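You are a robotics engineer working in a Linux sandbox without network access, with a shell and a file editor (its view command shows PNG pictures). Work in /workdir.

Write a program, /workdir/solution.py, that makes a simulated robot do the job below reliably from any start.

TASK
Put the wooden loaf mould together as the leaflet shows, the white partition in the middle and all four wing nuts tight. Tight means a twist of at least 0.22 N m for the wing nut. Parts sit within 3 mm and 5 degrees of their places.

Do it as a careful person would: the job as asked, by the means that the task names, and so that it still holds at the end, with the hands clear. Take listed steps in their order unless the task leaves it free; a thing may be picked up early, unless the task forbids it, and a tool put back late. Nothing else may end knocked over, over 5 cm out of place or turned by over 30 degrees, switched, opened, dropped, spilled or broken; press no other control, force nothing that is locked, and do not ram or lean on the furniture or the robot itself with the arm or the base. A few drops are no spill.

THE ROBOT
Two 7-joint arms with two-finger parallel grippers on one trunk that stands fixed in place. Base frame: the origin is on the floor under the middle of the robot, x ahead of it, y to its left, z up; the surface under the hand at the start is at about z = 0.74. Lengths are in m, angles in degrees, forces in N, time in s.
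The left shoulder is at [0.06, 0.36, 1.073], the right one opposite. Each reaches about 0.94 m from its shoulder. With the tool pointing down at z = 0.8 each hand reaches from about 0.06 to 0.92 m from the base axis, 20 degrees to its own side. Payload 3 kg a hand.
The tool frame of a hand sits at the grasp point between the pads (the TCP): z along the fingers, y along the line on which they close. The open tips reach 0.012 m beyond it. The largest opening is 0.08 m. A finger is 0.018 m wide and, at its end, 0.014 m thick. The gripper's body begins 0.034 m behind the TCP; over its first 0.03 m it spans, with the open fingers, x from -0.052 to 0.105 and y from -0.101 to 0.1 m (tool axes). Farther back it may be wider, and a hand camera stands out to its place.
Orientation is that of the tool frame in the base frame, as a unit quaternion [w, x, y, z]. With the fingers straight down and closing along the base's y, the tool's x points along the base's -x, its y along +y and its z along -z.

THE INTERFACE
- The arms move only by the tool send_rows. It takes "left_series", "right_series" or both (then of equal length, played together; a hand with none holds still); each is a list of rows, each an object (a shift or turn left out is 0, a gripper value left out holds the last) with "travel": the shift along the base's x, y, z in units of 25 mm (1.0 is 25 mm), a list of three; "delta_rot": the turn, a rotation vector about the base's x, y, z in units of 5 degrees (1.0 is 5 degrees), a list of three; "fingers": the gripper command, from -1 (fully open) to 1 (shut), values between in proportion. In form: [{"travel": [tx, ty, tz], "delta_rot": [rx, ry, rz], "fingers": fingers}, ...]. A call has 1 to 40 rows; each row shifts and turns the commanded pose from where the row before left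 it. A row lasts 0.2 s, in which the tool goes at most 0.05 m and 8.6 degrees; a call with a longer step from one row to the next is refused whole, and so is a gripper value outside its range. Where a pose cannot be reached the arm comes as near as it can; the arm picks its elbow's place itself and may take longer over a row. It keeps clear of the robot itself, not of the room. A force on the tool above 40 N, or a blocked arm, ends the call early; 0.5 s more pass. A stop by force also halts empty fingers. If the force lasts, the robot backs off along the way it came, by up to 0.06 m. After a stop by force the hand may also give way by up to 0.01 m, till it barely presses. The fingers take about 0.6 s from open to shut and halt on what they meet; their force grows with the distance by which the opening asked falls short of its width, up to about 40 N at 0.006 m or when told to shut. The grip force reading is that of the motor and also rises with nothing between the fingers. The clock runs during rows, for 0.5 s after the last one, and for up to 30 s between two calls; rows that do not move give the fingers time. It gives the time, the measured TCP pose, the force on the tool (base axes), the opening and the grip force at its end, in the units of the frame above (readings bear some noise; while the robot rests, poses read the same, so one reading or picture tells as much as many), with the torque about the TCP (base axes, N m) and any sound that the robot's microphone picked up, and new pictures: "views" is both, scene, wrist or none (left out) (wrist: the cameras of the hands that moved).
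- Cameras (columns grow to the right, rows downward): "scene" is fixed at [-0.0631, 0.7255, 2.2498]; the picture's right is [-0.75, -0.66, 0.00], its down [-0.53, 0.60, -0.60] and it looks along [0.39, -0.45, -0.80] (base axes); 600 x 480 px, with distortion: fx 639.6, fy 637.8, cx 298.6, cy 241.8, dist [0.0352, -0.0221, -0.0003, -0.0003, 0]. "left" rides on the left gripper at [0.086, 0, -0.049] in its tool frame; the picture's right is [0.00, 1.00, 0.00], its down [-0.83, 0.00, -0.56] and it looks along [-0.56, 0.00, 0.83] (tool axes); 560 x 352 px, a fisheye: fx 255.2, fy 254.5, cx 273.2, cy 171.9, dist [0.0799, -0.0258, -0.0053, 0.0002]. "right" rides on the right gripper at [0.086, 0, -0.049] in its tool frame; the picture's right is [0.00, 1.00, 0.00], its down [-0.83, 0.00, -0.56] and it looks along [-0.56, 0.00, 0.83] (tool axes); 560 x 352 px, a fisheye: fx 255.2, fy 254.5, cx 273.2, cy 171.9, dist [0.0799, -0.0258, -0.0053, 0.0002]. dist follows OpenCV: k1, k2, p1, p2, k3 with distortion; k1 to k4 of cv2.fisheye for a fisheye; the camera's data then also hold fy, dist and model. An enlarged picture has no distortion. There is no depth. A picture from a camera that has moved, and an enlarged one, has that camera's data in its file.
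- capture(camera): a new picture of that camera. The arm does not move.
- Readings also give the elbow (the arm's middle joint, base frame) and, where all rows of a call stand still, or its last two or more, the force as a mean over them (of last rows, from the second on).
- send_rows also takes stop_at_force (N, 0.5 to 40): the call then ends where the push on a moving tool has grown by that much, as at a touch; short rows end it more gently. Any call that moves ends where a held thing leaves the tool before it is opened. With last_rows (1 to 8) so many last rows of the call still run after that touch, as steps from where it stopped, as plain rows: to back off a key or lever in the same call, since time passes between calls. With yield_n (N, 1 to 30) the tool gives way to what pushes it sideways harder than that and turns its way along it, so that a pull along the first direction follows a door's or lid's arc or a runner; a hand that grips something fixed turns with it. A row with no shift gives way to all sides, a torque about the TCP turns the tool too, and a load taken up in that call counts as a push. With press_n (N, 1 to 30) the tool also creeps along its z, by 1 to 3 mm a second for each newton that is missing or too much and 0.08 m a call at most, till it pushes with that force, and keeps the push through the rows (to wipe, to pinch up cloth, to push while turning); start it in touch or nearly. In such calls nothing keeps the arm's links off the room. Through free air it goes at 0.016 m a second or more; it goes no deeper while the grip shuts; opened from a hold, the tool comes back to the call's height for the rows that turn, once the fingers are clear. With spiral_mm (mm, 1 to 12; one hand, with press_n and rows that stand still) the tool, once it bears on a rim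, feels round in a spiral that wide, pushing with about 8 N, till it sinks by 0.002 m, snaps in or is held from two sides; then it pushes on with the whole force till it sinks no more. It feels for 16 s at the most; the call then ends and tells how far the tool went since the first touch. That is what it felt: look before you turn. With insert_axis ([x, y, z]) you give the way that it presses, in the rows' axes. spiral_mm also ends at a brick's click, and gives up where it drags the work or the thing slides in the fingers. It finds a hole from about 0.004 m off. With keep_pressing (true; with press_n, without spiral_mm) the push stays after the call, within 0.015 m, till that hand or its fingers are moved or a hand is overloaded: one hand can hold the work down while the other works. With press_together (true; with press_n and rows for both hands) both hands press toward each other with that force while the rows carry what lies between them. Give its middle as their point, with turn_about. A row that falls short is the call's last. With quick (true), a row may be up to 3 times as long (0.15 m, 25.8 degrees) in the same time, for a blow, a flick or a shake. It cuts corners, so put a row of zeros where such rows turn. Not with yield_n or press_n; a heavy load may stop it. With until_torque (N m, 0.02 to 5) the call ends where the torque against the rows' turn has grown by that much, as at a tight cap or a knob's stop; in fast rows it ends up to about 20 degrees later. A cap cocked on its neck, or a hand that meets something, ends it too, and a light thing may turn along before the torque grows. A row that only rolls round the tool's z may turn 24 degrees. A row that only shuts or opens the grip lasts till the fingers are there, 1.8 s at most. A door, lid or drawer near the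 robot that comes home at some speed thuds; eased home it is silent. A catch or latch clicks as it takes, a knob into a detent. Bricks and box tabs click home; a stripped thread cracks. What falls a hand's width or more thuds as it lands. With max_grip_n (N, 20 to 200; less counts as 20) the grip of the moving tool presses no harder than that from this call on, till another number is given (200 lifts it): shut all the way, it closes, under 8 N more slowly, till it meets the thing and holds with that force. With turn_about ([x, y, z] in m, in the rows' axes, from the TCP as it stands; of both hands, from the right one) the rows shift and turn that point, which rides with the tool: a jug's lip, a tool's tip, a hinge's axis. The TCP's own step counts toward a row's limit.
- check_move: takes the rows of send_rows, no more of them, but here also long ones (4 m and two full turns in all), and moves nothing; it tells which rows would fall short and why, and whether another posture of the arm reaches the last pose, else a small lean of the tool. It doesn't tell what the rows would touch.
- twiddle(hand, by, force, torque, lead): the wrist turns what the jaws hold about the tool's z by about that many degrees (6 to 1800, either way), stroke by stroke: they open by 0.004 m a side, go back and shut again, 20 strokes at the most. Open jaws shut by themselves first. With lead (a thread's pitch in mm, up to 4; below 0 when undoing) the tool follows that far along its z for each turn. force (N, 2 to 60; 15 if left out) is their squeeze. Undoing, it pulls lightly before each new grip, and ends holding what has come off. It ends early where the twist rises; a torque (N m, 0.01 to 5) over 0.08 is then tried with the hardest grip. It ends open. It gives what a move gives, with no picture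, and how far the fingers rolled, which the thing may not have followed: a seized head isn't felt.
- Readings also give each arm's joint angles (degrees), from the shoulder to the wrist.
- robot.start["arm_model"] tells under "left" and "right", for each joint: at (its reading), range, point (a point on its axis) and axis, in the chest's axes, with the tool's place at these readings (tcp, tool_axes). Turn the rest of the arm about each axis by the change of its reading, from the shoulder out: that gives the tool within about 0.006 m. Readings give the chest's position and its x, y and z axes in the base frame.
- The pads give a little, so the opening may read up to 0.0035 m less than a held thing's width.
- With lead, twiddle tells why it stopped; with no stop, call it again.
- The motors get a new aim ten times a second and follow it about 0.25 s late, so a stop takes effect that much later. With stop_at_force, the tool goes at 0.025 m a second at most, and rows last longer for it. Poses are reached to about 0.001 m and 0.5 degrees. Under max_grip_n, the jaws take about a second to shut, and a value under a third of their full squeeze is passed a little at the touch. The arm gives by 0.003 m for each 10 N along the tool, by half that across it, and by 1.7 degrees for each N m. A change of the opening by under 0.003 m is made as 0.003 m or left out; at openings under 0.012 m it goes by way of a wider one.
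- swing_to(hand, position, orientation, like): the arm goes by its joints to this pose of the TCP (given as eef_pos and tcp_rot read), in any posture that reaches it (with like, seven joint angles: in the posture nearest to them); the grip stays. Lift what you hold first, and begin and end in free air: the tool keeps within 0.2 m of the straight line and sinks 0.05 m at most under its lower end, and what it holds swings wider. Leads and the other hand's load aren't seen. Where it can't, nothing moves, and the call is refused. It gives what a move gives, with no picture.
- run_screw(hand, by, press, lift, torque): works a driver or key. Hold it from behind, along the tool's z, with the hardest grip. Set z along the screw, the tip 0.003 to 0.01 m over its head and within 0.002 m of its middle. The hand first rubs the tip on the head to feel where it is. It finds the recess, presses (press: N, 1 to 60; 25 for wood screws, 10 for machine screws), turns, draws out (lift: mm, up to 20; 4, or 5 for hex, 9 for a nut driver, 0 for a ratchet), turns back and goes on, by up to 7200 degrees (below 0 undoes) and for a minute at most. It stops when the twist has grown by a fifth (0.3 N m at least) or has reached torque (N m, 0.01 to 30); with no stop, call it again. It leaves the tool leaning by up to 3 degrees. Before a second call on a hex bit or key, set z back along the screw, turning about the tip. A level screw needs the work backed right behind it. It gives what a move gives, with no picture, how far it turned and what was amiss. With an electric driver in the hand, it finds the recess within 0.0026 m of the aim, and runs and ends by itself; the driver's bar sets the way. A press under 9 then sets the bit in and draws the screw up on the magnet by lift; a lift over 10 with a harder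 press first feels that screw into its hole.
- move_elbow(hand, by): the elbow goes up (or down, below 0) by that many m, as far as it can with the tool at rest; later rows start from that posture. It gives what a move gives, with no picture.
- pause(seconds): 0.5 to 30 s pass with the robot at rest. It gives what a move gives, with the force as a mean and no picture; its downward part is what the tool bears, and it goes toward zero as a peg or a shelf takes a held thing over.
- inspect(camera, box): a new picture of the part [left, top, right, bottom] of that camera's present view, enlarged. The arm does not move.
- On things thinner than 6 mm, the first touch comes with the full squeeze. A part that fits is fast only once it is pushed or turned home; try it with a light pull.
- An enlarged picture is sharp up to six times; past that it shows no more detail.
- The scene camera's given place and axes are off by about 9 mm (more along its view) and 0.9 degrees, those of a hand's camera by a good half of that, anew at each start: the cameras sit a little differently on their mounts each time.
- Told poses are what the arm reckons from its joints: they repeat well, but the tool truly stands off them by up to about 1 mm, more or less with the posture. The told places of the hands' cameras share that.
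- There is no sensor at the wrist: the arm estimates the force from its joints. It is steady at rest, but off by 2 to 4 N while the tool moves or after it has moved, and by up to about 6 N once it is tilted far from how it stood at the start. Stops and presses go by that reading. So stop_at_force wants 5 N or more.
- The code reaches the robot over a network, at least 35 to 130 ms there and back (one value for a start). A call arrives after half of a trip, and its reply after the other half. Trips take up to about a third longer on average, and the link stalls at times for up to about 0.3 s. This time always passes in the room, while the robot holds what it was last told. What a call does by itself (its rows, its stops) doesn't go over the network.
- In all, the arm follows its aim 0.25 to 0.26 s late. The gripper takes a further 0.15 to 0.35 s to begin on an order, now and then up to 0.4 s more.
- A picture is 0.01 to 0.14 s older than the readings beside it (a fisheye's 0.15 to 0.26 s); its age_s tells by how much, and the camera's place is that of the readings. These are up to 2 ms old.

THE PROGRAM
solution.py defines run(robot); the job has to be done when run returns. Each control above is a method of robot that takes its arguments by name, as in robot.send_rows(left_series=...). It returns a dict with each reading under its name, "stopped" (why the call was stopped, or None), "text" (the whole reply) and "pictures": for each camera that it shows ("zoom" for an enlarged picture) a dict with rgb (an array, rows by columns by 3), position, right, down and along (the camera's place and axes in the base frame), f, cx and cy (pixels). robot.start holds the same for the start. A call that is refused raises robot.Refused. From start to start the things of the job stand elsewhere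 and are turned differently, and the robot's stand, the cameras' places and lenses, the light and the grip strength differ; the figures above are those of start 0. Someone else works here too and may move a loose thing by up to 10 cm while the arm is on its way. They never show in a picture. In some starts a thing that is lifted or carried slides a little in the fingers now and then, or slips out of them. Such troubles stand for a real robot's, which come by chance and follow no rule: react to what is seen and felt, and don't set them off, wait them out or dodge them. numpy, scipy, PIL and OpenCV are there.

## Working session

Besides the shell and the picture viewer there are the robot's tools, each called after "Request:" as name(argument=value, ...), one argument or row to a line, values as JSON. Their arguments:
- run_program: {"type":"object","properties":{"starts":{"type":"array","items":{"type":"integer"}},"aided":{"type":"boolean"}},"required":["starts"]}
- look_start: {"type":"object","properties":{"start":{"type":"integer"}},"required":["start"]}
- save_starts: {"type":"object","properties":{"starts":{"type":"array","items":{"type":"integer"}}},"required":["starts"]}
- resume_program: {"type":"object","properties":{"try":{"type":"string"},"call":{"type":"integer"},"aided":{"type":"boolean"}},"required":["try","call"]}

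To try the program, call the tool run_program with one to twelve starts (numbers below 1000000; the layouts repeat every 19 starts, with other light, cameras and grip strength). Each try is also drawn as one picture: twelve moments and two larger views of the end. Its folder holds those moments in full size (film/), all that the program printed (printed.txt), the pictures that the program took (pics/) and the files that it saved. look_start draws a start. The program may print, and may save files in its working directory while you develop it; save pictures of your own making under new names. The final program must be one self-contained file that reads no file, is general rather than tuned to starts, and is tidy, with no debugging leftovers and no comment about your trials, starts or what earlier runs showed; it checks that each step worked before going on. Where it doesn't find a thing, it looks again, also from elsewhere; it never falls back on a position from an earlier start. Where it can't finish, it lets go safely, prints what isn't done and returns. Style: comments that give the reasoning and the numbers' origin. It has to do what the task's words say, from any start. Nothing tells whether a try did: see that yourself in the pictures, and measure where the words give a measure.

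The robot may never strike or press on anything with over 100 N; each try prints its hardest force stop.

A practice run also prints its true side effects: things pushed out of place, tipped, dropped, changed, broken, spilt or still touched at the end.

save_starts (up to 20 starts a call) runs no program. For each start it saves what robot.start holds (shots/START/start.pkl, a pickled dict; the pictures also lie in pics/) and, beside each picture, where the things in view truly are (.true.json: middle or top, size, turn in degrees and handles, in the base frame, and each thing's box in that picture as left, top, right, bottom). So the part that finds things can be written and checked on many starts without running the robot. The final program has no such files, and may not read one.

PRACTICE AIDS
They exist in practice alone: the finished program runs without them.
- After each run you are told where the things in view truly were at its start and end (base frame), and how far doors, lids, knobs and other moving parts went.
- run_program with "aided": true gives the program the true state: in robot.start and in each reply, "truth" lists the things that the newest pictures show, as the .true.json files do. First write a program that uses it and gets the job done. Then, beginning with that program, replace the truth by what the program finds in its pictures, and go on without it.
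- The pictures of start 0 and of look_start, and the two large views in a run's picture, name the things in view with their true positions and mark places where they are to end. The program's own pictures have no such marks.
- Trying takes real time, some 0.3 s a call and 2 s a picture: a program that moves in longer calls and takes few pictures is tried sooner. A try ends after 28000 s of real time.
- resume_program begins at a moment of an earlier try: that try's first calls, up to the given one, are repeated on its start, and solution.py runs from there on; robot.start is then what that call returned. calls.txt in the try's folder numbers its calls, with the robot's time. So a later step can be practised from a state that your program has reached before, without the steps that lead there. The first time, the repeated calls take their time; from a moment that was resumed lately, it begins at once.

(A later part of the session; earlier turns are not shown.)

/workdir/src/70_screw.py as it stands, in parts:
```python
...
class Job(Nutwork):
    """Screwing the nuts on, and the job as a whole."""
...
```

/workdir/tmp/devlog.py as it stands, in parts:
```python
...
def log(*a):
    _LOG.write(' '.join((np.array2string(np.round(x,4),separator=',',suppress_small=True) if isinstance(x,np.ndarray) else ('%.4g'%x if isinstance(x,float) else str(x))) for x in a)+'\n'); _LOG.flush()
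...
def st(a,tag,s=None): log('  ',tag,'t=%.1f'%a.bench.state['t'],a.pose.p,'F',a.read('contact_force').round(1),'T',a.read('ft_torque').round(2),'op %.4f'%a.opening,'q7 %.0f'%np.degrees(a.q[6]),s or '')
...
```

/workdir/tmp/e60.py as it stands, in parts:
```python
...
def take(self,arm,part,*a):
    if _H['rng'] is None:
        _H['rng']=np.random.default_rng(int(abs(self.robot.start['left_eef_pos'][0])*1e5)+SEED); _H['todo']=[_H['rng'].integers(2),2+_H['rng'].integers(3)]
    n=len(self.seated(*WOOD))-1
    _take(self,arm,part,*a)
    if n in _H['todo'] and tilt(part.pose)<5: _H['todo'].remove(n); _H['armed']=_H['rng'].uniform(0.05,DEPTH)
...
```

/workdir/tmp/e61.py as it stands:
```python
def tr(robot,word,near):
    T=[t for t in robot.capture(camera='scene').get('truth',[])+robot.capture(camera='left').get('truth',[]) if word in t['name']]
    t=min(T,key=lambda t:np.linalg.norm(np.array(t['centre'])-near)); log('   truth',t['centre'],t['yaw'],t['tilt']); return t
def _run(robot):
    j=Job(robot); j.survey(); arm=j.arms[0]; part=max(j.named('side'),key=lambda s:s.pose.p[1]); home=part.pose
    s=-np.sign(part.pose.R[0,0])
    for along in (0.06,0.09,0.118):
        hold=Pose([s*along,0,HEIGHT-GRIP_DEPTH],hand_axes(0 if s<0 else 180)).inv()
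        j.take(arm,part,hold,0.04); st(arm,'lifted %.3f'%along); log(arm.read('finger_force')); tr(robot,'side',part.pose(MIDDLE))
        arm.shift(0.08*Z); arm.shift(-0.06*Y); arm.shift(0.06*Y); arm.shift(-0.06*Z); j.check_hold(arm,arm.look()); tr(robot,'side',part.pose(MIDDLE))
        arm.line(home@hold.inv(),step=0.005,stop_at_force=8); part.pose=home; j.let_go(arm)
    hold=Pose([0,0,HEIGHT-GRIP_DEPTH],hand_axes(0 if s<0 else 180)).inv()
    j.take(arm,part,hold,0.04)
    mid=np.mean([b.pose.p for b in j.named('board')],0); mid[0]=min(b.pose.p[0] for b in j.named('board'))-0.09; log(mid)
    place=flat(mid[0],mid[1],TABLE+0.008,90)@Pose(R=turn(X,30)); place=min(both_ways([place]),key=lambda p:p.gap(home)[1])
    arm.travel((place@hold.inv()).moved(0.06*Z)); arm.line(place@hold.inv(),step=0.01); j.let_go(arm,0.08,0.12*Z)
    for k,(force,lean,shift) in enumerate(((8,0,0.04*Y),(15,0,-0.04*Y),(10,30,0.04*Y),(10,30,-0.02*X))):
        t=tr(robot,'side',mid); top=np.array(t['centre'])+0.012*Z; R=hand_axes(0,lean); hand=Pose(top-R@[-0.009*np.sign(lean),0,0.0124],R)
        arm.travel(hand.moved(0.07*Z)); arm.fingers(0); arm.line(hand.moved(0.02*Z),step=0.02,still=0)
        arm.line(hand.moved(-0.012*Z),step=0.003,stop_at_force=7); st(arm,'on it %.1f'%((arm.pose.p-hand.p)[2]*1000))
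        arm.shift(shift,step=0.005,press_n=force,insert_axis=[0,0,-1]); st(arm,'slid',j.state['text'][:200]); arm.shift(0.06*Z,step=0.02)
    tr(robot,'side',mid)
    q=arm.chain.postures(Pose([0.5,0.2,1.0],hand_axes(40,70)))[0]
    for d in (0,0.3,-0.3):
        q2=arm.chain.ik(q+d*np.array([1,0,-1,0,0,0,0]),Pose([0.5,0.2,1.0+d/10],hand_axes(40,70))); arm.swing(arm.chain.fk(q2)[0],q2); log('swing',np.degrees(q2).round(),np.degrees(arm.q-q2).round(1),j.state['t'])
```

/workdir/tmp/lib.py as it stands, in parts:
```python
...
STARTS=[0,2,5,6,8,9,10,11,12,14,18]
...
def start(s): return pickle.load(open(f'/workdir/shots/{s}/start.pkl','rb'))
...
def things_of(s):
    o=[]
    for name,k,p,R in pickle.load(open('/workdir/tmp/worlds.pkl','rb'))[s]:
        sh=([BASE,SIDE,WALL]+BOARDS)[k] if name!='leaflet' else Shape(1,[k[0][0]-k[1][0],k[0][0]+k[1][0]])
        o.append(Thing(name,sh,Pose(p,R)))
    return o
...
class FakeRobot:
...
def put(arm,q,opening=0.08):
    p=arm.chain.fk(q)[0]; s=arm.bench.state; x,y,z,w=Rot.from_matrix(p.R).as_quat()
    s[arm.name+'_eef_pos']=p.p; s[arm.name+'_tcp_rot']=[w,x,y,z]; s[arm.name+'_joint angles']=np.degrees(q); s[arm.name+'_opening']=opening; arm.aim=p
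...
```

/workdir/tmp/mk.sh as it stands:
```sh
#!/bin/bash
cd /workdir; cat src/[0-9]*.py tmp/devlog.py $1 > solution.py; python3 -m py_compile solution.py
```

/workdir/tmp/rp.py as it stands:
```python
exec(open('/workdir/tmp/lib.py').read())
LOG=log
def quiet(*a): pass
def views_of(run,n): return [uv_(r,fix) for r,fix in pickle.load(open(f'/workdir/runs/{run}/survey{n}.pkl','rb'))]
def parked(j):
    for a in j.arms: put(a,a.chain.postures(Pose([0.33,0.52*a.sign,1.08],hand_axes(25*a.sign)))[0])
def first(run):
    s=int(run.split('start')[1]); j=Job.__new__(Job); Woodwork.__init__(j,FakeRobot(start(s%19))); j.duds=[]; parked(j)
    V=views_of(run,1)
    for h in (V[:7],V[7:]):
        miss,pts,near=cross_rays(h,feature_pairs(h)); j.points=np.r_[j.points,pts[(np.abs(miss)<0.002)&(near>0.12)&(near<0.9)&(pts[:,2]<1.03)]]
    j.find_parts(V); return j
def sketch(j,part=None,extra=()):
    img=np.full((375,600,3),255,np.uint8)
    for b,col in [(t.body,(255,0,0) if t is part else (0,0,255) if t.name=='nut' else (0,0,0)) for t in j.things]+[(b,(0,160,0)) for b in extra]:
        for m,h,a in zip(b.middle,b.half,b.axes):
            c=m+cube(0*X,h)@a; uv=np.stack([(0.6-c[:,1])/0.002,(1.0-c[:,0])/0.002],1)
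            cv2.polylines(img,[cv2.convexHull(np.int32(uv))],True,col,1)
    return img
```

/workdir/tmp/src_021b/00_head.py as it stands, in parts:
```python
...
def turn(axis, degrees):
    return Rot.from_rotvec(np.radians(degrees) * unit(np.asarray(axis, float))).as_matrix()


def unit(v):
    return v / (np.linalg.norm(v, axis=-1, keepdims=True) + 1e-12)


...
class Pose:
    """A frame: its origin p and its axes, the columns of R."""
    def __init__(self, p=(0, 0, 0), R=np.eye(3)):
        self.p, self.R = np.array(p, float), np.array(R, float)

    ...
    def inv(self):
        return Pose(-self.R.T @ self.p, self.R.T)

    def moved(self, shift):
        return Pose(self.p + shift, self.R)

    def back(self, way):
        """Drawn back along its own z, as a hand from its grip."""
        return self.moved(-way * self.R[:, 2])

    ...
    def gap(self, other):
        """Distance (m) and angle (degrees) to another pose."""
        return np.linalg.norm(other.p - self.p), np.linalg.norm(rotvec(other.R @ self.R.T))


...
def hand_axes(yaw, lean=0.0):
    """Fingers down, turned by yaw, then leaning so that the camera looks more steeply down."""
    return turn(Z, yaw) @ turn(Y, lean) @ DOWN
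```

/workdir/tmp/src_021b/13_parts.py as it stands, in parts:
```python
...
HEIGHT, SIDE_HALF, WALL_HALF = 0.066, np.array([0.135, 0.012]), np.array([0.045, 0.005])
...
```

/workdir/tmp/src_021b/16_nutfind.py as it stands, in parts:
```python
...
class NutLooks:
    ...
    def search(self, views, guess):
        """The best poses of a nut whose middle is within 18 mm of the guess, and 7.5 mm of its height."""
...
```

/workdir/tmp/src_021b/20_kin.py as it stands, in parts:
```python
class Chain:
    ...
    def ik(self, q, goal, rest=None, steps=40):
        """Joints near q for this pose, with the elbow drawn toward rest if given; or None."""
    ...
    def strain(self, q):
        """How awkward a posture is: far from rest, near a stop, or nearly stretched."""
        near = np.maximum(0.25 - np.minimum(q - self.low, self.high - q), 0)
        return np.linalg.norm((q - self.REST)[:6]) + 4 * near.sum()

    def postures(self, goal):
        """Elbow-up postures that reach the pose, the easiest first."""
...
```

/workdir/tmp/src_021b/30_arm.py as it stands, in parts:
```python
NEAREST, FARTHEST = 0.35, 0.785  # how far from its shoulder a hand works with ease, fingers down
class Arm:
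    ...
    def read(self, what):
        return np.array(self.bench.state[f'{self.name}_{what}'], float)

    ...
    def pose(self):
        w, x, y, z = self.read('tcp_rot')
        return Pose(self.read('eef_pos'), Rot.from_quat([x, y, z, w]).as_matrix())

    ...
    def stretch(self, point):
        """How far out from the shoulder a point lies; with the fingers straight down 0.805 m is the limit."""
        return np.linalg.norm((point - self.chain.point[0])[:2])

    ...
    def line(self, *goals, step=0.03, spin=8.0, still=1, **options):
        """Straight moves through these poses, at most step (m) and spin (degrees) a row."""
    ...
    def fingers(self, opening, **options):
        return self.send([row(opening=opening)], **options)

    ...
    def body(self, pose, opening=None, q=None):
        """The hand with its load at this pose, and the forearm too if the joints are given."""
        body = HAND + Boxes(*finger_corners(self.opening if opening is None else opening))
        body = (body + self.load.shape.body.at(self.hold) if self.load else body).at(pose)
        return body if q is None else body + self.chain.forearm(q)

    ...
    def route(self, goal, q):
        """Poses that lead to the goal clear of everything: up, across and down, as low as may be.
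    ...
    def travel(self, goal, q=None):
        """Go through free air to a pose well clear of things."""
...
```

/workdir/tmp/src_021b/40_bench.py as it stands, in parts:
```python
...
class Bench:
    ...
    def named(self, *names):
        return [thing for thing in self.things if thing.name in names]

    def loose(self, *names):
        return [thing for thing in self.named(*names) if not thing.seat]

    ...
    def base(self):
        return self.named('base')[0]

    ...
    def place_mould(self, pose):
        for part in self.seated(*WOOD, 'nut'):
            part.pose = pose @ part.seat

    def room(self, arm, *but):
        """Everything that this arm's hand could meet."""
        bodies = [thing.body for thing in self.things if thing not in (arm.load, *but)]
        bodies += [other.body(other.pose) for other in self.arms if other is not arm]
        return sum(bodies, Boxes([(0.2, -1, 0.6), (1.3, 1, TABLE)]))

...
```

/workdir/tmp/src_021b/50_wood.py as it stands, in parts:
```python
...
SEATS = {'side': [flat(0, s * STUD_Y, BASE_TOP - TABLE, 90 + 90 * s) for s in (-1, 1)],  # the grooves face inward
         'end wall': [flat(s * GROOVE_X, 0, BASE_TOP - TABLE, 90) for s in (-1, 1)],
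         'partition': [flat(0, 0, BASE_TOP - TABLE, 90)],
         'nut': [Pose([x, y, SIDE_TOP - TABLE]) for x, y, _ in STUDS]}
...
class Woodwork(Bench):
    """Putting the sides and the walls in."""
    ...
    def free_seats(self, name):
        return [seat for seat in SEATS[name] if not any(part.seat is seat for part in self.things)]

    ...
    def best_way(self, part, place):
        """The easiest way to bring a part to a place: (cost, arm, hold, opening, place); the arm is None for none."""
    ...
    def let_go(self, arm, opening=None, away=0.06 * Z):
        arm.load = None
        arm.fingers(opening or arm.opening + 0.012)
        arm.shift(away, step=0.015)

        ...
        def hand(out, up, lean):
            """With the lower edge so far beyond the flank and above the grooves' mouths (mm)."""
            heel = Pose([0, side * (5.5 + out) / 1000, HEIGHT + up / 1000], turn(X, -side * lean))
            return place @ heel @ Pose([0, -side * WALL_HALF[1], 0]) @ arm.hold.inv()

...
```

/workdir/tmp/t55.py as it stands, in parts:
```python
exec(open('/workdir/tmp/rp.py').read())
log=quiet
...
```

```bash
cd /workdir; for s in 8 12; do sed -n '/shut/,$p' runs/023_start$s/log.txt | grep -v 'k0\|travel\|refit' | cut -c1-150; done
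```

```text
   shut t=118.5 [0.4343,0.3218,0.7993] F [0.7,0.2,1.5] T [-0.07, 0.25, 0.04] op 0.0240 q7 6 
   hold [-0.3511, 0.0235, 0.6781] [-0.03, 0.1 , 0.07] 0.7023 55 op 0.024 1
   lifted 0.060 t=121.0 [0.4343,0.3221,0.8337] F [ 0.4, 0.1,-2.8] T [ 0.11, 0.3 ,-0.14] op 0.0240 q7 4 
23.4
   truth [0.494, 0.32, 0.813] -2 0
   hold [-0.2036, 0.0289, 0.3624] [-0.01, 0.34, 0.05] 0.6759 56 op 0.024 1
   truth [0.494, 0.32, 0.833] -2 1
   shut t=143.1 [0.4048,0.3233,0.7998] F [ 2. ,-0.2, 1.9] T [0.1 ,0.26,0.02] op 0.0240 q7 8 
   hold [ 4.8751, 0.0525,-8.1551] [-0.01,-0.55, 0.03] 0.2715 52 op 0.024 13
   lifted 0.090 t=145.7 [0.4039,0.3231,0.8347] F [ 0.4,-0.2,-1.4] T [-0.14, 0.14,-0.25] op 0.0240 q7 4 
23.3
   truth [0.489, 0.32, 0.8] -2 9
   hold [ 0.3148,-0.0597,-1.7839] [-0.01, 0.88,-0.03] 0.2247 55 op 0.024 13
   truth [0.486, 0.32, 0.81] -2 14
   shut t=168.1 [0.3763,0.324 ,0.7992] F [ 1.2,-0.2, 2.9] T [-0.02, 0.07, 0.05] op 0.0240 q7 7 
   hold [ 1.6861,-0.0999,-3.6467] [ 0.  ,-0.08,-0.04] 0.4333 42 op 0.024 13
   lifted 0.118 t=170.7 [0.3752,0.324 ,0.8341] F [ 0.2,-0.8,-1.2] T [-0.01, 0.08,-0.3 ] op 0.0240 q7 5 
22.7
   truth [0.489, 0.32, 0.797] -2 8
   hold [  3.9308,  0.4262,-10.0189] [0.04,0.35,0.17] 0.4394 24 op 0.0243 13
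   truth [0.484, 0.317, 0.804] -3 14
Traceback (most recent call last):
  File "solution.py", line 2299, in run
    try: _run(robot)
         ~~~~^^^^^^^
  File "solution.py", line 2315, in _run
    j.take(arm,part,hold,0.04)
    ~~~~~~^^^^^^^^^^^^^^^^^^^^
  File "solution.py", line 1433, in take
    self.grasp(arm, part, hold, opening, q)
    ~~~~~~~~~~^^^^^^^^^^^^^^^^^^^^^^^^^^^^^
  File "solution.py", line 1418, in grasp
    raise Lost(f'the {part.name} has been moved')
<run_path>.Lost: the side has been moved

   shut t=124.8 [0.5332,0.2665,0.7989] F [2.2,0.8,3.1] T [-0.16, 0.42, 0.12] op 0.0240 q7 28 
   hold [-0.2001, 0.007 ,-0.2553] [-0.  ,-0.22, 0.02] 0.6638 45 op 0.024 1
   lifted 0.060 t=127.5 [0.5323,0.2667,0.834 ] F [ 1.7, 0.4,-1.8] T [-0.14, 0.33,-0.04] op 0.0240 q7 26 
35.8
   truth [0.591, 0.279, 0.814] 11 0
   hold [-0.0847,-0.0195, 0.0002] [ 0.01, 0.07,-0.02] 0.6292 45 op 0.024 1
   truth [0.591, 0.279, 0.834] 11 0
   shut t=151.2 [0.5034,0.2608,0.7994] F [-0.3, 1.3, 0.2] T [-0.34,-0.26, 0.1 ] op 0.0240 q7 30 
   hold [-0.4986, 0.0758,-0.0166] [ 0.03,-0.45, 0.02] 0.6665 45 op 0.024 1
   lifted 0.090 t=154.0 [0.5034,0.2604,0.8344] F [ 0.4, 0. ,-2.8] T [ 0.06, 0.13,-0.09] op 0.0240 q7 28 
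35.3
   truth [0.591, 0.279, 0.814] 12 0
   hold [-0.2157, 0.0509,-0.066 ] [ 0.06, 0.77,-0.01] 0.6597 44 op 0.024 1
   truth [0.59, 0.279, 0.832] 12 1
   shut t=177.5 [0.4757,0.256 ,0.7994] F [0.9,1.4,2. ] T [-0.16, 0.08,-0.03] op 0.0240 q7 31 
   hold [ 0.7898,-0.0349,-7.2532] [ 0.  , 1.43,-0.02] 0.6567 14 op 0.024 13
   lifted 0.118 t=180.2 [0.475 ,0.256 ,0.8344] F [ 1.2, 1.7,-0.9] T [-0.08, 0.43, 0.02] op 0.0240 q7 28 
34.8
   truth [0.587, 0.279, 0.797] 11 8
   hold [2.5781,0.0343,4.0979] [-0.02, 0.09, 0.02] 0.4276 22 op 0.024 13
   truth [0.583, 0.277, 0.804] 11 14
Traceback (most recent call last):
  File "solution.py", line 2299, in run
    try: _run(robot)
         ~~~~^^^^^^^
  File "solution.py", line 2315, in _run
    j.take(arm,part,hold,0.04)
    ~~~~~~^^^^^^^^^^^^^^^^^^^^
  File "solution.py", line 1433, in take
    self.grasp(arm, part, hold, opening, q)
    ~~~~~~~~~~^^^^^^^^^^^^^^^^^^^^^^^^^^^^^
  File "solution.py", line 1418, in grasp
    raise Lost(f'the {part.name} has been moved')
<run_path>.Lost: the side has been moved
```

```bash
cd /workdir; python3 - <<'E'
s=open('tmp/e61.py').read()
s=s.replace("for along in (0.06,0.09,0.118):","for along in ():")
s=s.replace("mid=np.mean([b.pose.p for b in j.named('board')],0); mid[0]=min(b.pose.p[0] for b in j.named('board'))-0.09; log(mid)","mid=np.mean([b.pose.p for b in j.named('board')],0); mid[0]=min(b.pose.p[0] for b in j.named('board'))-0.08; log(mid)")
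s=s.replace("    q=arm.chain.postures(Pose([0.5","""    # now a wall on its board
    part=max(j.named('end wall'),key=lambda s:s.pose.p[1]); board=max(j.named('board'),key=lambda s:s.pose.p[1]); home=part.pose
    _,_,hold,op,_=j.best_way(part,part.pose); j.take(arm,part,hold,op)
    mid=board.pose([-0.04,-0.05,0.006]); place=Pose(mid+0.005*Z,home.R)@Pose(R=turn(X,25))
    arm.travel((place@hold.inv()).moved(0.06*Z)); arm.line(place@hold.inv(),step=0.01); j.let_go(arm,0.08,0.12*Z)
    for k,(force,lean,shift) in enumerate(((4,0,0.03*X),(8,0,-0.03*X),(14,0,0.03*X),(6,30,-0.03*X))):
        tr(robot,'board',board.pose.p); t=tr(robot,'end wall',mid); top=np.array(t['centre'])+0.005*Z; R=hand_axes(0,lean); hand=Pose(top-R@[-0.009*np.sign(lean),0,0.0124],R)
        arm.travel(hand.moved(0.07*Z)); arm.fingers(0); arm.line(hand.moved(0.02*Z),step=0.02,still=0)
        arm.line(hand.moved(-0.012*Z),step=0.003,stop_at_force=7); st(arm,'on it %.1f'%((arm.pose.p-hand.p)[2]*1000))
        arm.shift(shift,step=0.005,press_n=force,insert_axis=[0,0,-1]); st(arm,'slid'); arm.shift(0.06*Z,step=0.02)
    tr(robot,'board',board.pose.p); tr(robot,'end wall',mid); arm.shift(0.15*Z)
    q=arm.chain.postures(Pose([0.5""")
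open('tmp/e61.py','w').write(s)
E
tmp/mk.sh tmp/e61.py
```

```text
(no output)
```

Request:
run_program(
  starts=[8,18],
  aided=true,
)

```text
start 8: the program ran to its end; ended at 175 s after 115 calls; force stops 0; side effects: none; picture: runs/024_start8/film.png
truly, at the start (base frame, m): studded base board middle [0.571, 0.087, 0.786], turned 80.0 degrees; grooved side middle [0.495, 0.32, 0.779], turned -2.0 degrees; end wall middle [0.538, 0.421, 0.779], turned -92.0 degrees; grooved side middle [0.51, -0.166, 0.779], turned -8.0 degrees; end wall middle [0.539, -0.248, 0.779], turned -98.0 degrees; loaf partition middle [0.529, -0.317, 0.779], turned -98.0 degrees; wing nut middle [0.421, 0.24, 0.746], turned 104.0 degrees; wing nut middle [0.428, 0.516, 0.746], turned 52.0 degrees; wing nut middle [0.633, -0.244, 0.752], turned 161.0 degrees; wing nut middle [0.428, -0.321, 0.752], turned -38.0 degrees; right mould parts board middle [0.5, -0.238, 0.749], turned -98.0 degrees; loaf mould leaflet middle [0.832, 0.192, 0.873], turned -76.0 degrees; left mould parts board middle [0.497, 0.392, 0.749], turned -92.0 degrees
truly, at the end (base frame, m): studded base board middle [0.571, 0.087, 0.786], turned 80.0 degrees; grooved side middle [0.385, 0.112, 0.752], turned -87.0 degrees; end wall middle [0.538, 0.421, 0.779], turned -92.0 degrees; grooved side middle [0.51, -0.166, 0.779], turned -8.0 degrees; end wall middle [0.539, -0.248, 0.779], turned -98.0 degrees; loaf partition middle [0.529, -0.317, 0.779], turned -98.0 degrees; wing nut middle [0.417, 0.262, 0.746], turned 136.0 degrees; wing nut middle [0.428, 0.516, 0.746], turned 52.0 degrees; wing nut middle [0.633, -0.244, 0.752], turned 161.0 degrees; wing nut middle [0.428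, -0.321, 0.752], turned -38.0 degrees; left mould parts board middle [0.497, 0.392, 0.749], turned -92.0 degrees; right mould parts board middle [0.5, -0.238, 0.749], turned -98.0 degrees; loaf mould leaflet middle [0.832, 0.192, 0.873], turned -76.0 degrees
CRASH

start 18: the program ran to its end; ended at 178 s after 115 calls; force stops 0; side effects: none; picture: runs/024_start18/film.png
truly, at the start (base frame, m): studded base board middle [0.608, 0.086, 0.786], turned 86.0 degrees; grooved side middle [0.582, 0.359, 0.779], turned 179.0 degrees; end wall middle [0.523, 0.439, 0.779], turned -89.0 degrees; grooved side middle [0.461, -0.13, 0.779], turned 5.0 degrees; end wall middle [0.507, -0.203, 0.779], turned -85.0 degrees; loaf partition middle [0.512, -0.273, 0.779], turned -85.0 degrees; wing nut middle [0.372, 0.299, 0.751], turned 22.0 degrees; wing nut middle [0.377, 0.499, 0.752], turned 145.0 degrees; wing nut middle [0.361, -0.205, 0.756], turned 10.0 degrees; wing nut middle [0.367, -0.259, 0.752], turned 18.0 degrees; left mould parts board middle [0.483, 0.409, 0.749], turned -89.0 degrees; right mould parts board middle [0.467, -0.201, 0.749], turned -85.0 degrees; loaf mould leaflet middle [0.835, 0.009, 0.873], turned -92.0 degrees
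truly, at the end (base frame, m): studded base board middle [0.608, 0.086, 0.786], turned 86.0 degrees; grooved side middle [0.398, 0.143, 0.752], turned 90.0 degrees; end wall middle [0.523, 0.439, 0.779], turned -89.0 degrees; grooved side middle [0.461, -0.13, 0.779], turned 5.0 degrees; end wall middle [0.507, -0.203, 0.779], turned -85.0 degrees; loaf partition middle [0.512, -0.273, 0.779], turned -85.0 degrees; wing nut middle [0.372, 0.299, 0.751], turned 22.0 degrees; wing nut middle [0.377, 0.499, 0.752], turned 145.0 degrees; wing nut middle [0.361, -0.205, 0.756], turned 10.0 degrees; wing nut middle [0.367, -0.259, 0.752], turned 18.0 degrees; left mould parts board middle [0.483, 0.409, 0.749], turned -89.0 degrees; right mould parts board middle [0.467, -0.201, 0.749], turned -85.0 degrees
CRASH
```

```bash
cd /workdir; for s in 8 18; do sed -n '/shut/,$p' runs/024_start$s/log.txt | grep -v 'k0\|travel\|refit' | cut -c1-130; done
```

```text
   shut t=117.1 [0.4936,0.3203,0.7998] F [ 0.4,-1.3, 2.4] T [-0.05,-0.06, 0.17] op 0.0240 q7 5 
   hold [-0.3529, 0.0188, 0.4175] [ 0.01,-0.11,-0.01] 0.8077 38 op 0.024 1
[0.4164,0.0776,0.74  ]
   truth [0.399, 0.077, 0.752] -90 90
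   on it -0.1 t=140.9 [0.3988,0.0771,0.7763] F [0.6,0.2,2.7] T [ 0.13, 0.16,-0.06] op 0.0000 q7 58 
   slid t=143.3 [0.3999,0.1158,0.7764] F [-0.4,-2.6, 6.6] T [-0.01,-0.27,-0.19] op 0.0000 q7 54 t: 143.3
left_eef_pos: [0.3999, 0.1158, 0.7764]
left_tcp_rot: [0.001, 0.0, 1.0, 0.0]
left_contact_force: [-0.4, -2.6, 6.6]
left_ft_torque: [-0.01, -0.27, -0.19]
left_opening: 0.0
left_finger_force: 17
   truth [0.4, 0.115, 0.752] -90 90
   on it -0.1 t=150.9 [0.3999,0.115 ,0.7763] F [-0.2,-1.5, 1.8] T [ 0.14,-0.21, 0.07] op 0.0000 q7 54 
   slid t=153.3 [0.4012,0.0755,0.7763] F [ 0.6, 4.3,15.2] T [-0.09, 0.16,-0.08] op 0.0000 q7 58 t: 153.3
left_eef_pos: [0.4012, 0.0755, 0.7763]
left_tcp_rot: [0.002, 0.001, 1.0, -0.001]
left_contact_force: [0.6, 4.3, 15.2]
left_ft_torque: [-0.09, 0.16, -0.08]
left_opening: 0.0
left_finger_force:
   truth [0.401, 0.075, 0.752] -90 90
   on it -0.1 t=162.0 [0.3992,0.0752,0.7791] F [ 1.5,-0.8, 4.1] T [ 0.01,-0.03,-0.03] op 0.0000 q7 31 
   slid t=164.4 [0.4004,0.1138,0.7793] F [-0.4,-4.7,11.6] T [ 0.19,-0.29,-0.39] op 0.0000 q7 27 t: 164.4
left_eef_pos: [0.4004, 0.1138, 0.7793]
left_tcp_rot: [-0.26, -0.001, 0.966, 0.001]
left_contact_force: [-0.4, -4.7, 11.6]
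left_ft_torque: [0.19, -0.29, -0.39]
left_opening: 0.0
left_finger_fo
   truth [0.403, 0.113, 0.752] -90 90
   on it -0.0 t=172.1 [0.4012,0.1136,0.7792] F [ 0.2,-1.4, 3.1] T [ 0.13,-0.15,-0.14] op 0.0000 q7 27 
   slid t=173.6 [0.3831,0.1122,0.7792] F [ 4.7,-1.6, 8.9] T [ 0.47, 0.01,-0.33] op 0.0000 q7 27 t: 173.6
left_eef_pos: [0.3831, 0.1122, 0.7792]
left_tcp_rot: [-0.256, -0.001, 0.967, -0.002]
left_contact_force: [4.7, -1.6, 8.9]
left_ft_torque: [0.47, 0.01, -0.33]
left_opening: 0.0
left_finger_for
   truth [0.385, 0.112, 0.752] -87 90
Traceback (most recent call last):
  File "solution.py", line 2299, in run
    try: _run(robot)
         ~~~~^^^^^^^
  File "solution.py", line 2327, in _run
    _,_,hold,op,_=j.best_way(part,part.pose); j.take(arm,part,hold,op)
                                              ~~~~~~^^^^^^^^^^^^^^^^^^
  File "solution.py", line 1433, in take
    self.grasp(arm, part, hold, opening, q)
    ~~~~~~~~~~^^^^^^^^^^^^^^^^^^^^^^^^^^^^^
  File "solution.py", line 1414, in grasp
AttributeError: 'NoneType' object has no attribute 'inv'

   shut t=120.3 [0.5836,0.3587,0.7989] F [ 1.3,-0.8, 0.3] T [-0.06, 0.18, 0.04] op 0.0239 q7 -0 
   hold [0.6376,0.0192,0.039 ] [ 0.01,-0.51,-0.04] 0.86 24 op 0.0239 1
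[0.3864,0.1036,0.74  ]
   truth [0.411, 0.104, 0.752] 90 90
   on it -0.1 t=143.4 [0.4112,0.1039,0.7763] F [ 0.8,-1.3, 0. ] T [0.02,0.03,0.22] op 0.0000 q7 46 
   slid t=145.8 [0.4118,0.1422,0.7762] F [ 0.3,-2.6, 9.1] T [0.03,0.  ,0.05] op 0.0000 q7 41 t: 145.8
left_eef_pos: [0.4118, 0.1422, 0.7762]
left_tcp_rot: [0.001, 0.001, 1.0, 0.0]
left_contact_force: [0.3, -2.6, 9.1]
left_ft_torque: [0.03, 0.0, 0.05]
left_opening: 0.0
left_finger_force: 16.4

   truth [0.411, 0.143, 0.752] 90 90
   on it -0.2 t=153.8 [0.4114,0.1428,0.7762] F [ 0.9,-1.3,-0.4] T [ 0.08,-0.12, 0.1 ] op 0.0000 q7 41 
   slid t=156.2 [0.4128,0.1039,0.7763] F [ 0.1, 5.2,17.7] T [ 0.26, 0.28,-0.03] op 0.0000 q7 45 t: 156.2
left_eef_pos: [0.4128, 0.1039, 0.7763]
left_tcp_rot: [0.001, 0.0, 1.0, -0.001]
left_contact_force: [0.1, 5.2, 17.7]
left_ft_torque: [0.26, 0.28, -0.03]
left_opening: 0.0
left_finger_force: 16
   truth [0.413, 0.104, 0.752] 90 90
   on it -0.3 t=164.9 [0.4113,0.1036,0.7789] F [0.8,0.3,0.3] T [-0.1 ,-0.09,-0.05] op 0.0000 q7 23 
   slid t=167.3 [0.413 ,0.1429,0.7788] F [ 2.1,-3.8, 6.8] T [-0.08,-0.31,-0.18] op 0.0000 q7 19 t: 167.3
left_eef_pos: [0.413, 0.1429, 0.7788]
left_tcp_rot: [-0.257, 0.001, 0.966, 0.0]
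left_contact_force: [2.1, -3.8, 6.8]
left_ft_torque: [-0.08, -0.31, -0.18]
left_opening: 0.0
left_finger_force:
   truth [0.414, 0.143, 0.752] 90 90
   on it -0.1 t=175.3 [0.4125,0.1432,0.7791] F [0.8,0.5,0.1] T [-0.13,-0.15,-0.05] op 0.0000 q7 19 
   slid t=176.8 [0.3958,0.1428,0.779 ] F [4.7,0. ,9.2] T [ 0.19, 0.  ,-0.26] op 0.0000 q7 19 t: 176.8
left_eef_pos: [0.3958, 0.1428, 0.779]
left_tcp_rot: [-0.257, 0.0, 0.966, -0.002]
left_contact_force: [4.7, 0.0, 9.2]
left_ft_torque: [0.19, 0.0, -0.26]
left_opening: 0.0
left_finger_force: 16
   truth [0.398, 0.143, 0.752] 90 90
Traceback (most recent call last):
  File "solution.py", line 2299, in run
    try: _run(robot)
         ~~~~^^^^^^^
  File "solution.py", line 2327, in _run
    _,_,hold,op,_=j.best_way(part,part.pose); j.take(arm,part,hold,op)
                                              ~~~~~~^^^^^^^^^^^^^^^^^^
  File "solution.py", line 1433, in take
    self.grasp(arm, part, hold, opening, q)
    ~~~~~~~~~~^^^^^^^^^^^^^^^^^^^^^^^^^^^^^
  File "solution.py", line 1414, in grasp
AttributeError: 'NoneType' object has no attribute 'inv'
```

```bash
cd /workdir; cat > tmp/t56.py <<'E'
exec(open('/workdir/tmp/rp.py').read())
log=quiet
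# all wood routes of all layouts: top height of the carry
def sim_world(s):
    j=Job.__new__(Job); Woodwork.__init__(j,FakeRobot(start(s))); j.duds=[]; j.things=things_of(s); j.base.seat=Pose(); parked(j); return j
for s in STARTS:
    j=sim_world(s); msg='%d'%s
    for name in ('side','side','end wall','end wall','partition'):
        parked(j)
        parts, seats = j.loose(name), j.free_seats(name)
        ways = {(part, seat): j.best_way(part, j.base.pose @ seat) for part in parts for seat in seats}
        order = min(permutations(seats), key=lambda order: sum(ways[pair][0] for pair in zip(parts, order)))
        part, seat = min(zip(parts, order), key=lambda pair: ways[pair][0])
        cost, arm, hold, opening, place = ways[part, seat]
        if arm:
            pick=lambda goal: min(arm.chain.postures(goal), key=lambda p: arm.chain.strain(p) + 0.1 * abs(p[6] - arm.q[6]))
            g=(part.pose@hold.inv()); put(arm,arm.chain.ik(pick(g.back(0.09)),g.moved(0.035*Z)),0.02); arm.load,arm.hold=part,hold
            if name=='side':
                outward = j.base.pose.R @ unit(seat.p * Y); over, room = (j.base.pose @ seat @ arm.hold.inv()).moved((0.096) * Z), j.room(arm)
                stands = [over.moved(out * outward + back * over.R[:, 0]) for out in (0.075, -0.15) for back in (0.05, 0)]
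                goal=next((pose for pose in stands if arm.stretch(pose.p) < FARTHEST and arm.chain.postures(pose) and arm.body(pose).gap(room) > 0.015), over)
            else: goal=(place @ arm.hold.inv()).moved((HEIGHT + 0.024) * Z + j.base.pose.R[:, 0] * (-0.026 if seat.p[0] > 0 else 0.026))
            q=pick(goal); R=arm.route(goal,q); top=max(p.p[2] for p in R); msg+=' | %.2f'%top
            if top>1.0: msg+=str(np.degrees(arm.q).round())+str(np.degrees(q).round())
            arm.load=None
        else: msg+=' | none'
        part.seat=seat; j.place_mould(j.base.pose)
    LOG(msg)
E
python3 tmp/t56.py
```

```text
Traceback (most recent call last):
  File "/workdir/tmp/t56.py", line 13, in <module>
    part, seat = min(zip(parts, order), key=lambda pair: ways[pair][0])
                 ~~~^^^^^^^^^^^^^^^^^^^^^^^^^^^^^^^^^^^^^^^^^^^^^^^^^^^
ValueError: min() iterable argument is empty
```

```bash
cd /workdir; sed -i "s/j.base.seat=Pose(); parked(j); return j/j.base.seat=Pose(); parked(j); j.named('partition') or setattr(min(j.named('end wall'),key=lambda t:t.pose.p[1]),'name','partition'); return j/" tmp/t56.py; python3 tmp/t56.py
```

```text
0 | 0.90 | 0.90 | 0.92 | 0.92 | 0.92
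2 | 0.92 | 0.90 | 0.92 | 0.92 | 0.92
5 | 0.92 | 0.92 | 0.92 | 0.92 | 0.92
6 | 0.90 | 0.90 | 0.92 | 0.92 | 0.90
8 | 0.93 | 0.92 | 0.92 | 0.92 | 0.93
9 | 0.93 | 0.91 | 0.92 | 0.92 | 0.92
10 | 0.90 | 0.93 | 0.92 | 0.92 | 0.92
11 | 0.92 | 0.92 | 0.92 | 0.92 | 0.92
12 | 0.91 | 0.93 | 0.92 | 0.92 | 0.92
14 | 0.90 | 0.90 | 0.92 | 0.92 | 0.92
18 | 0.92 | 0.92 | 0.92 | 0.93 | 0.93
```

```bash
cd /workdir; sed -n 33,43p runs/022_start12/log.txt | cut -c1-160; cat > tmp/t57.py <<'E'
exec(open('/workdir/tmp/rp.py').read())
log=quiet
j=first('022_start12'); sides=sorted(j.named('side'),key=lambda s:s.pose.p[1]); sides[0].seat=min(SEATS['side'],key=lambda s:(j.base.pose@s).p[0]); j.place_mould(j.base.pose)
part=sides[1]; seat=j.free_seats('side')[0]; cost, arm, hold, opening, place=j.best_way(part,j.base.pose@seat); LOG(cost,arm.name,hold.p)
g=part.pose@hold.inv()
for q0 in arm.chain.postures(g.back(0.09)):
  for d in (0,0.3,-0.3):
    put(arm,arm.chain.ik(q0+d*np.array([1,0,-1,0,0,0,0]),g.moved(0.035*Z)),0.024); arm.load,arm.hold=part,hold
    outward = j.base.pose.R @ unit(seat.p * Y); over, room = (j.base.pose @ seat @ arm.hold.inv()).moved((0.096) * Z), j.room(arm)
    stands = [over.moved(out * outward + back * over.R[:, 0]) for out in (0.075, -0.15) for back in (0.05, 0)]
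    goal=next((pose for pose in stands if arm.stretch(pose.p) < FARTHEST and arm.chain.postures(pose) and arm.body(pose).gap(room) > 0.015), over)
    q=min(arm.chain.postures(goal), key=lambda p: arm.chain.strain(p) + 0.1 * abs(p[6] - arm.q[6]))
    R=arm.route(goal,q); LOG(np.degrees(arm.q).round(),np.degrees(q).round(),goal.p,max(p.p[2] for p in R),len(R))
E
python3 tmp/t57.py
```

```text
   travel t 153.1 [0.6111,0.2827,0.8886] off 1.3 0.5 elbow 0.12 sunk 0.03 q7 25 
   refit [ 0.0674,-0.4556, 0.2394] [-0.01, 0.03,-0.07] 0.7503 96
   [k005]
   shut t=161.1 [0.6109,0.2818,0.7993] F [-1.6, 1.6, 6.5] T [-0.12, 0.26, 0.13] op 0.0240 q7 -129 
   hold [0.4983,0.0626,0.4477] [ 0.06,-0.09,-0.09] 0.8173 26 op 0.024 1
   [k006]
DROP side [0.7205,0.2307,1.2463]
EXC carry_on > put_next > put_side > travel > line > send: harness drop
TROUBLE 1 t 169
PRINT harness drop; looking again
   travel t 176.3 [0.33,0.52,1.08] off 0.5 0.2 elbow 0.22 sunk 0.04 q7 -32 
2.132 left [-0.02 , 0.   , 0.053]
[   5.,  24.,   3., 126.,  -2.,  31.,-159.] [ 13., 44.,  4., 78., -3., 59.,-63.] [0.7676,0.1607,0.9044] 0.9255 18
[  18.,  24., -10., 126.,   8.,  31.,-166.] [ 13., 44.,  4., 78., -3., 59.,-63.] [0.7676,0.1607,0.9044] 0.9242 19
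[  -8.,  25.,  16., 126., -12.,  31.,-152.] [ 13., 44.,  4., 78., -3., 59.,-63.] [0.7676,0.1607,0.9044] 0.9266 18
```

```bash
cd /workdir; ls runs/022_start12/film runs/022_start12 | head -50; sed -n 5,17p runs/022_start12/log.txt | cut -c1-120; awk '$2>150 && $2<178' runs/022_start12/calls.txt | head -20
```

```text
runs/022_start12:
calls.txt
film
film.png
k001_refit.jpg
k002_hold.jpg
k003_hold.jpg
k004_refit.jpg
k005_refit.jpg
k006_hold.jpg
k007_refit.jpg
k008_hold.jpg
k009_hold.jpg
k010_refit.jpg
k011_hold.jpg
log.txt
pics
printed.txt
solution.py
survey1.pkl
survey2.pkl
survey3.pkl
survey4.pkl
survey5.pkl
survey6.pkl
survey7.pkl
survey8.pkl

runs/022_start12/film:
00_0s.png
01_38s.png
02_62s.png
03_121s.png
04_155s.png
05_222s.png
06_303s.png
07_420s.png
08_542s.png
09_786s.png
10_933s.png
11_1046s.png
fix right [-0.0012,-0.0027,-0.0027, 0.0135, 0.0004,-0.0027] 632
mould [0.654 ,0.0701,0.7391] 0.5877
found base [0.654 ,0.0701,0.7391] 99.84 0.5877
found leaflet [0.898 ,0.06  ,0.8353] -99.08 1
found side [ 0.4854,-0.3016, 0.7451] -89.24 0.7177
found side [0.5915,0.2788,0.7456] 11.2 0.6544
found end wall [ 0.6588,-0.3107, 0.7454] 10.51 0.6751
found end wall [ 0.6455,-0.2424, 0.7451] 10.66 0.6524
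found end wall [0.6607,0.4215,0.7455] 9.093 0.6118
found board [0.6257,0.3858,0.74  ] 8.15 0.6763
found board [ 0.6059,-0.2436, 0.74  ] 10.45 0.6697
spots [([0.728, 0.372], 0.22), ([0.468, 0.398], 0.21), ([0.564, -0.292], 0.21), ([0.574, -0.13], 0.17), ([0.514, -0.326]
side right [0.   ,0.   ,0.053] 0.04 1.709
86 153.1 s send_rows
87 153.9 s send_rows
88 155.0 s pause
89 155.1 s capture
90 156.4 s send_rows
91 157.6 s send_rows
92 159.9 s send_rows
93 161.1 s send_rows
94 162.7 s send_rows
95 163.8 s pause
96 164.0 s capture
97 168.1 s send_rows
98 169.2 s pause
99 176.3 s send_rows
```

```bash
cd /workdir; sed -i 's/for d in (0,0.3,-0.3)/for d in (-0.6,-0.9,-1.2,-1.5,0.9)/' tmp/t57.py; python3 tmp/t57.py; grep -h 'travel' runs/021_start*/log.txt runs/022*/log.txt | awk '{for(i=1;i<=NF;i++) if($i=="elbow") print $(i+1)}' | sort -n | awk '{a[NR]=$1} END{print NR,a[int(NR/2)],a[int(NR*0.9)],a[int(NR*0.97)],a[NR]}'
```

```text
2.132 left [-0.02 , 0.   , 0.053]
[ -20.,  27.,  27., 125., -22.,  33.,-146.] [ 13., 44.,  4., 78., -3., 59.,-63.] [0.7676,0.1607,0.9044] 0.9266 18
[ -28.,  29.,  34., 124., -29.,  34.,-141.] [ 13., 44.,  4., 78., -3., 59.,-63.] [0.7676,0.1607,0.9044] 0.9252 18
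[ -31.,  30.,  38., 124., -32.,  35.,-139.] [ 13., 44.,  4., 78., -3., 59.,-63.] [0.7676,0.1607,0.9044] 0.924 18
[ -33.,  31.,  40., 124., -34.,  36.,-138.] [ 13., 44.,  4., 78., -3., 59.,-63.] [0.7676,0.1607,0.9044] 0.9228 18
[  40.,  28., -31., 125.,  25.,  33.,-178.] [ 13., 44.,  4., 78., -3., 59.,-63.] [0.7676,0.1607,0.9044] 0.9224 19
286 0.02 0.11 0.17 0.30
```

```bash
cd /workdir; for f in $(grep -l 'slipped out' runs/*/log.txt); do d=$(dirname $f); python3 - $d <<'E'
import sys,re
d=sys.argv[1]; L=open(d+'/log.txt').read().split('\n')
C=[(float(l.split()[1]),l.split()[3]) for l in open(d+'/calls.txt') if l.split() and l.split()[0].isdigit()]
last=None; ctx=''
for i,l in enumerate(L):
    m=re.search(r'(shut|pinched) t=([\d.]+)',l)
    if m: last=float(m.group(2))
    if 'slipped out' in l and ('Lost' in l or 'EXC' in l) and 'raise' not in l:
        t=[re.search(r'TROUBLE \d+ t (\d+)',x) for x in L[i:i+4]]; t=[x for x in t if x]
        print(d,l[-45:-22],'shut',last,'trouble',t and t[0].group(1),[ (round(a-last,1),b[:4]) for a,b in C if last and last<a<last+9][:7])
E
done; for d in runs/0{13,14,15,16,17,18,19,20,21,22,23,24}_start*; do [ -f $d/log.txt ] && echo -n "$(basename $d):$(grep -c 'shut t\|pinched t' $d/log.txt)/$(grep -c 'Lost: the.*slipped\|EXC.*slipped' $d/log.txt) "; done
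```

```text
runs/020_start25 ath>.Lost: the nut slip shut 1015.8 trouble [] [(1.1, 'send'), (2.3, 'send'), (3.3, 'paus'), (3.4, 'insp'), (6.5, 'send'), (7.6, 'send')]
runs/020_start25 ath>.Lost: the nut slip shut 1149.5 trouble [] [(1.1, 'send'), (2.3, 'send'), (7.2, 'send'), (8.3, 'paus'), (8.3, 'capt')]
runs/020_start29 ath>.Lost: the nut slip shut 814.2 trouble [] [(1.2, 'send'), (2.4, 'send'), (6.8, 'send'), (8.0, 'paus'), (8.1, 'capt')]
runs/020_start29 ath>.Lost: the nut slip shut 1011.5 trouble [] [(1.2, 'send'), (2.4, 'send'), (6.2, 'send'), (7.3, 'paus'), (7.4, 'capt'), (8.9, 'send')]
runs/020_start29 ath>.Lost: the nut slip shut 1331.8 trouble [] [(1.2, 'send'), (2.4, 'send'), (6.8, 'send'), (7.9, 'paus'), (8.0, 'capt')]
runs/020_start34 ath>.Lost: the nut slip shut 878.5 trouble [] [(1.3, 'send'), (2.5, 'send'), (7.3, 'send'), (8.4, 'paus'), (8.5, 'capt')]
runs/021_start44 ath>.Lost: the nut slip shut 867.5 trouble 870 [(1.2, 'send'), (2.5, 'send'), (3.7, 'send'), (5.3, 'send')]
runs/021_start44 ath>.Lost: the nut slip shut 1008.2 trouble 1014 [(1.2, 'send'), (2.4, 'send'), (6.1, 'send'), (7.3, 'send'), (8.8, 'send')]
runs/021_start44 ath>.Lost: the nut slip shut 1486.1 trouble [] [(1.1, 'send'), (2.3, 'send'), (3.4, 'paus'), (3.5, 'insp')]
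runs/021_start48 th>.Lost: the side slip shut 132.3 trouble 137 [(1.5, 'send'), (2.6, 'paus'), (2.7, 'capt'), (4.6, 'send'), (5.8, 'send'), (7.4, 'send')]
runs/021_start48 ost: the partition slip shut 428.1 trouble 433 [(1.5, 'send'), (2.6, 'paus'), (2.7, 'capt'), (5.3, 'send'), (6.5, 'send'), (8.1, 'send')]
runs/021_start50 ost: the partition slip shut 285.4 trouble 292 [(1.6, 'send'), (2.7, 'paus'), (2.9, 'capt'), (6.1, 'send')]
runs/022_start0 d > call: the side slip shut 115.8 trouble 117 [(1.6, 'send'), (2.8, 'send'), (4.4, 'send'), (8.6, 'send')]
runs/022_start0 d > call: the side slip shut 425.7 trouble 434 [(1.6, 'send'), (2.7, 'paus'), (2.7, 'capt'), (8.1, 'send')]
013_start10:2/0 013_start14:2/0 013_start4:2/0 013_start8:2/0 014_start4:0/0 015_start10:5/0 015_start14:5/0 015_start4:5/0 015_start8:5/0 016_start0:6/0 016_start10:12/0 016_start18:5/0 016_start4:11/0 017_start10:0/0 018_start10:0/0 019_start10:0/0 020_start25:11/2 020_start29:13/3 020_start34:106/1 020_start4:9/0 021_start44:16/3 021_start48:6/2 021_start50:5/1 021_start61:15/0 022_start0:6/2 022_start10:5/0 022_start12:4/0 022_start2:2/0 022_start5:2/0 022_start8:5/0 023_start12:3/0 023_start8:3/0 024_start18:1/0 024_start8:1/0 
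```

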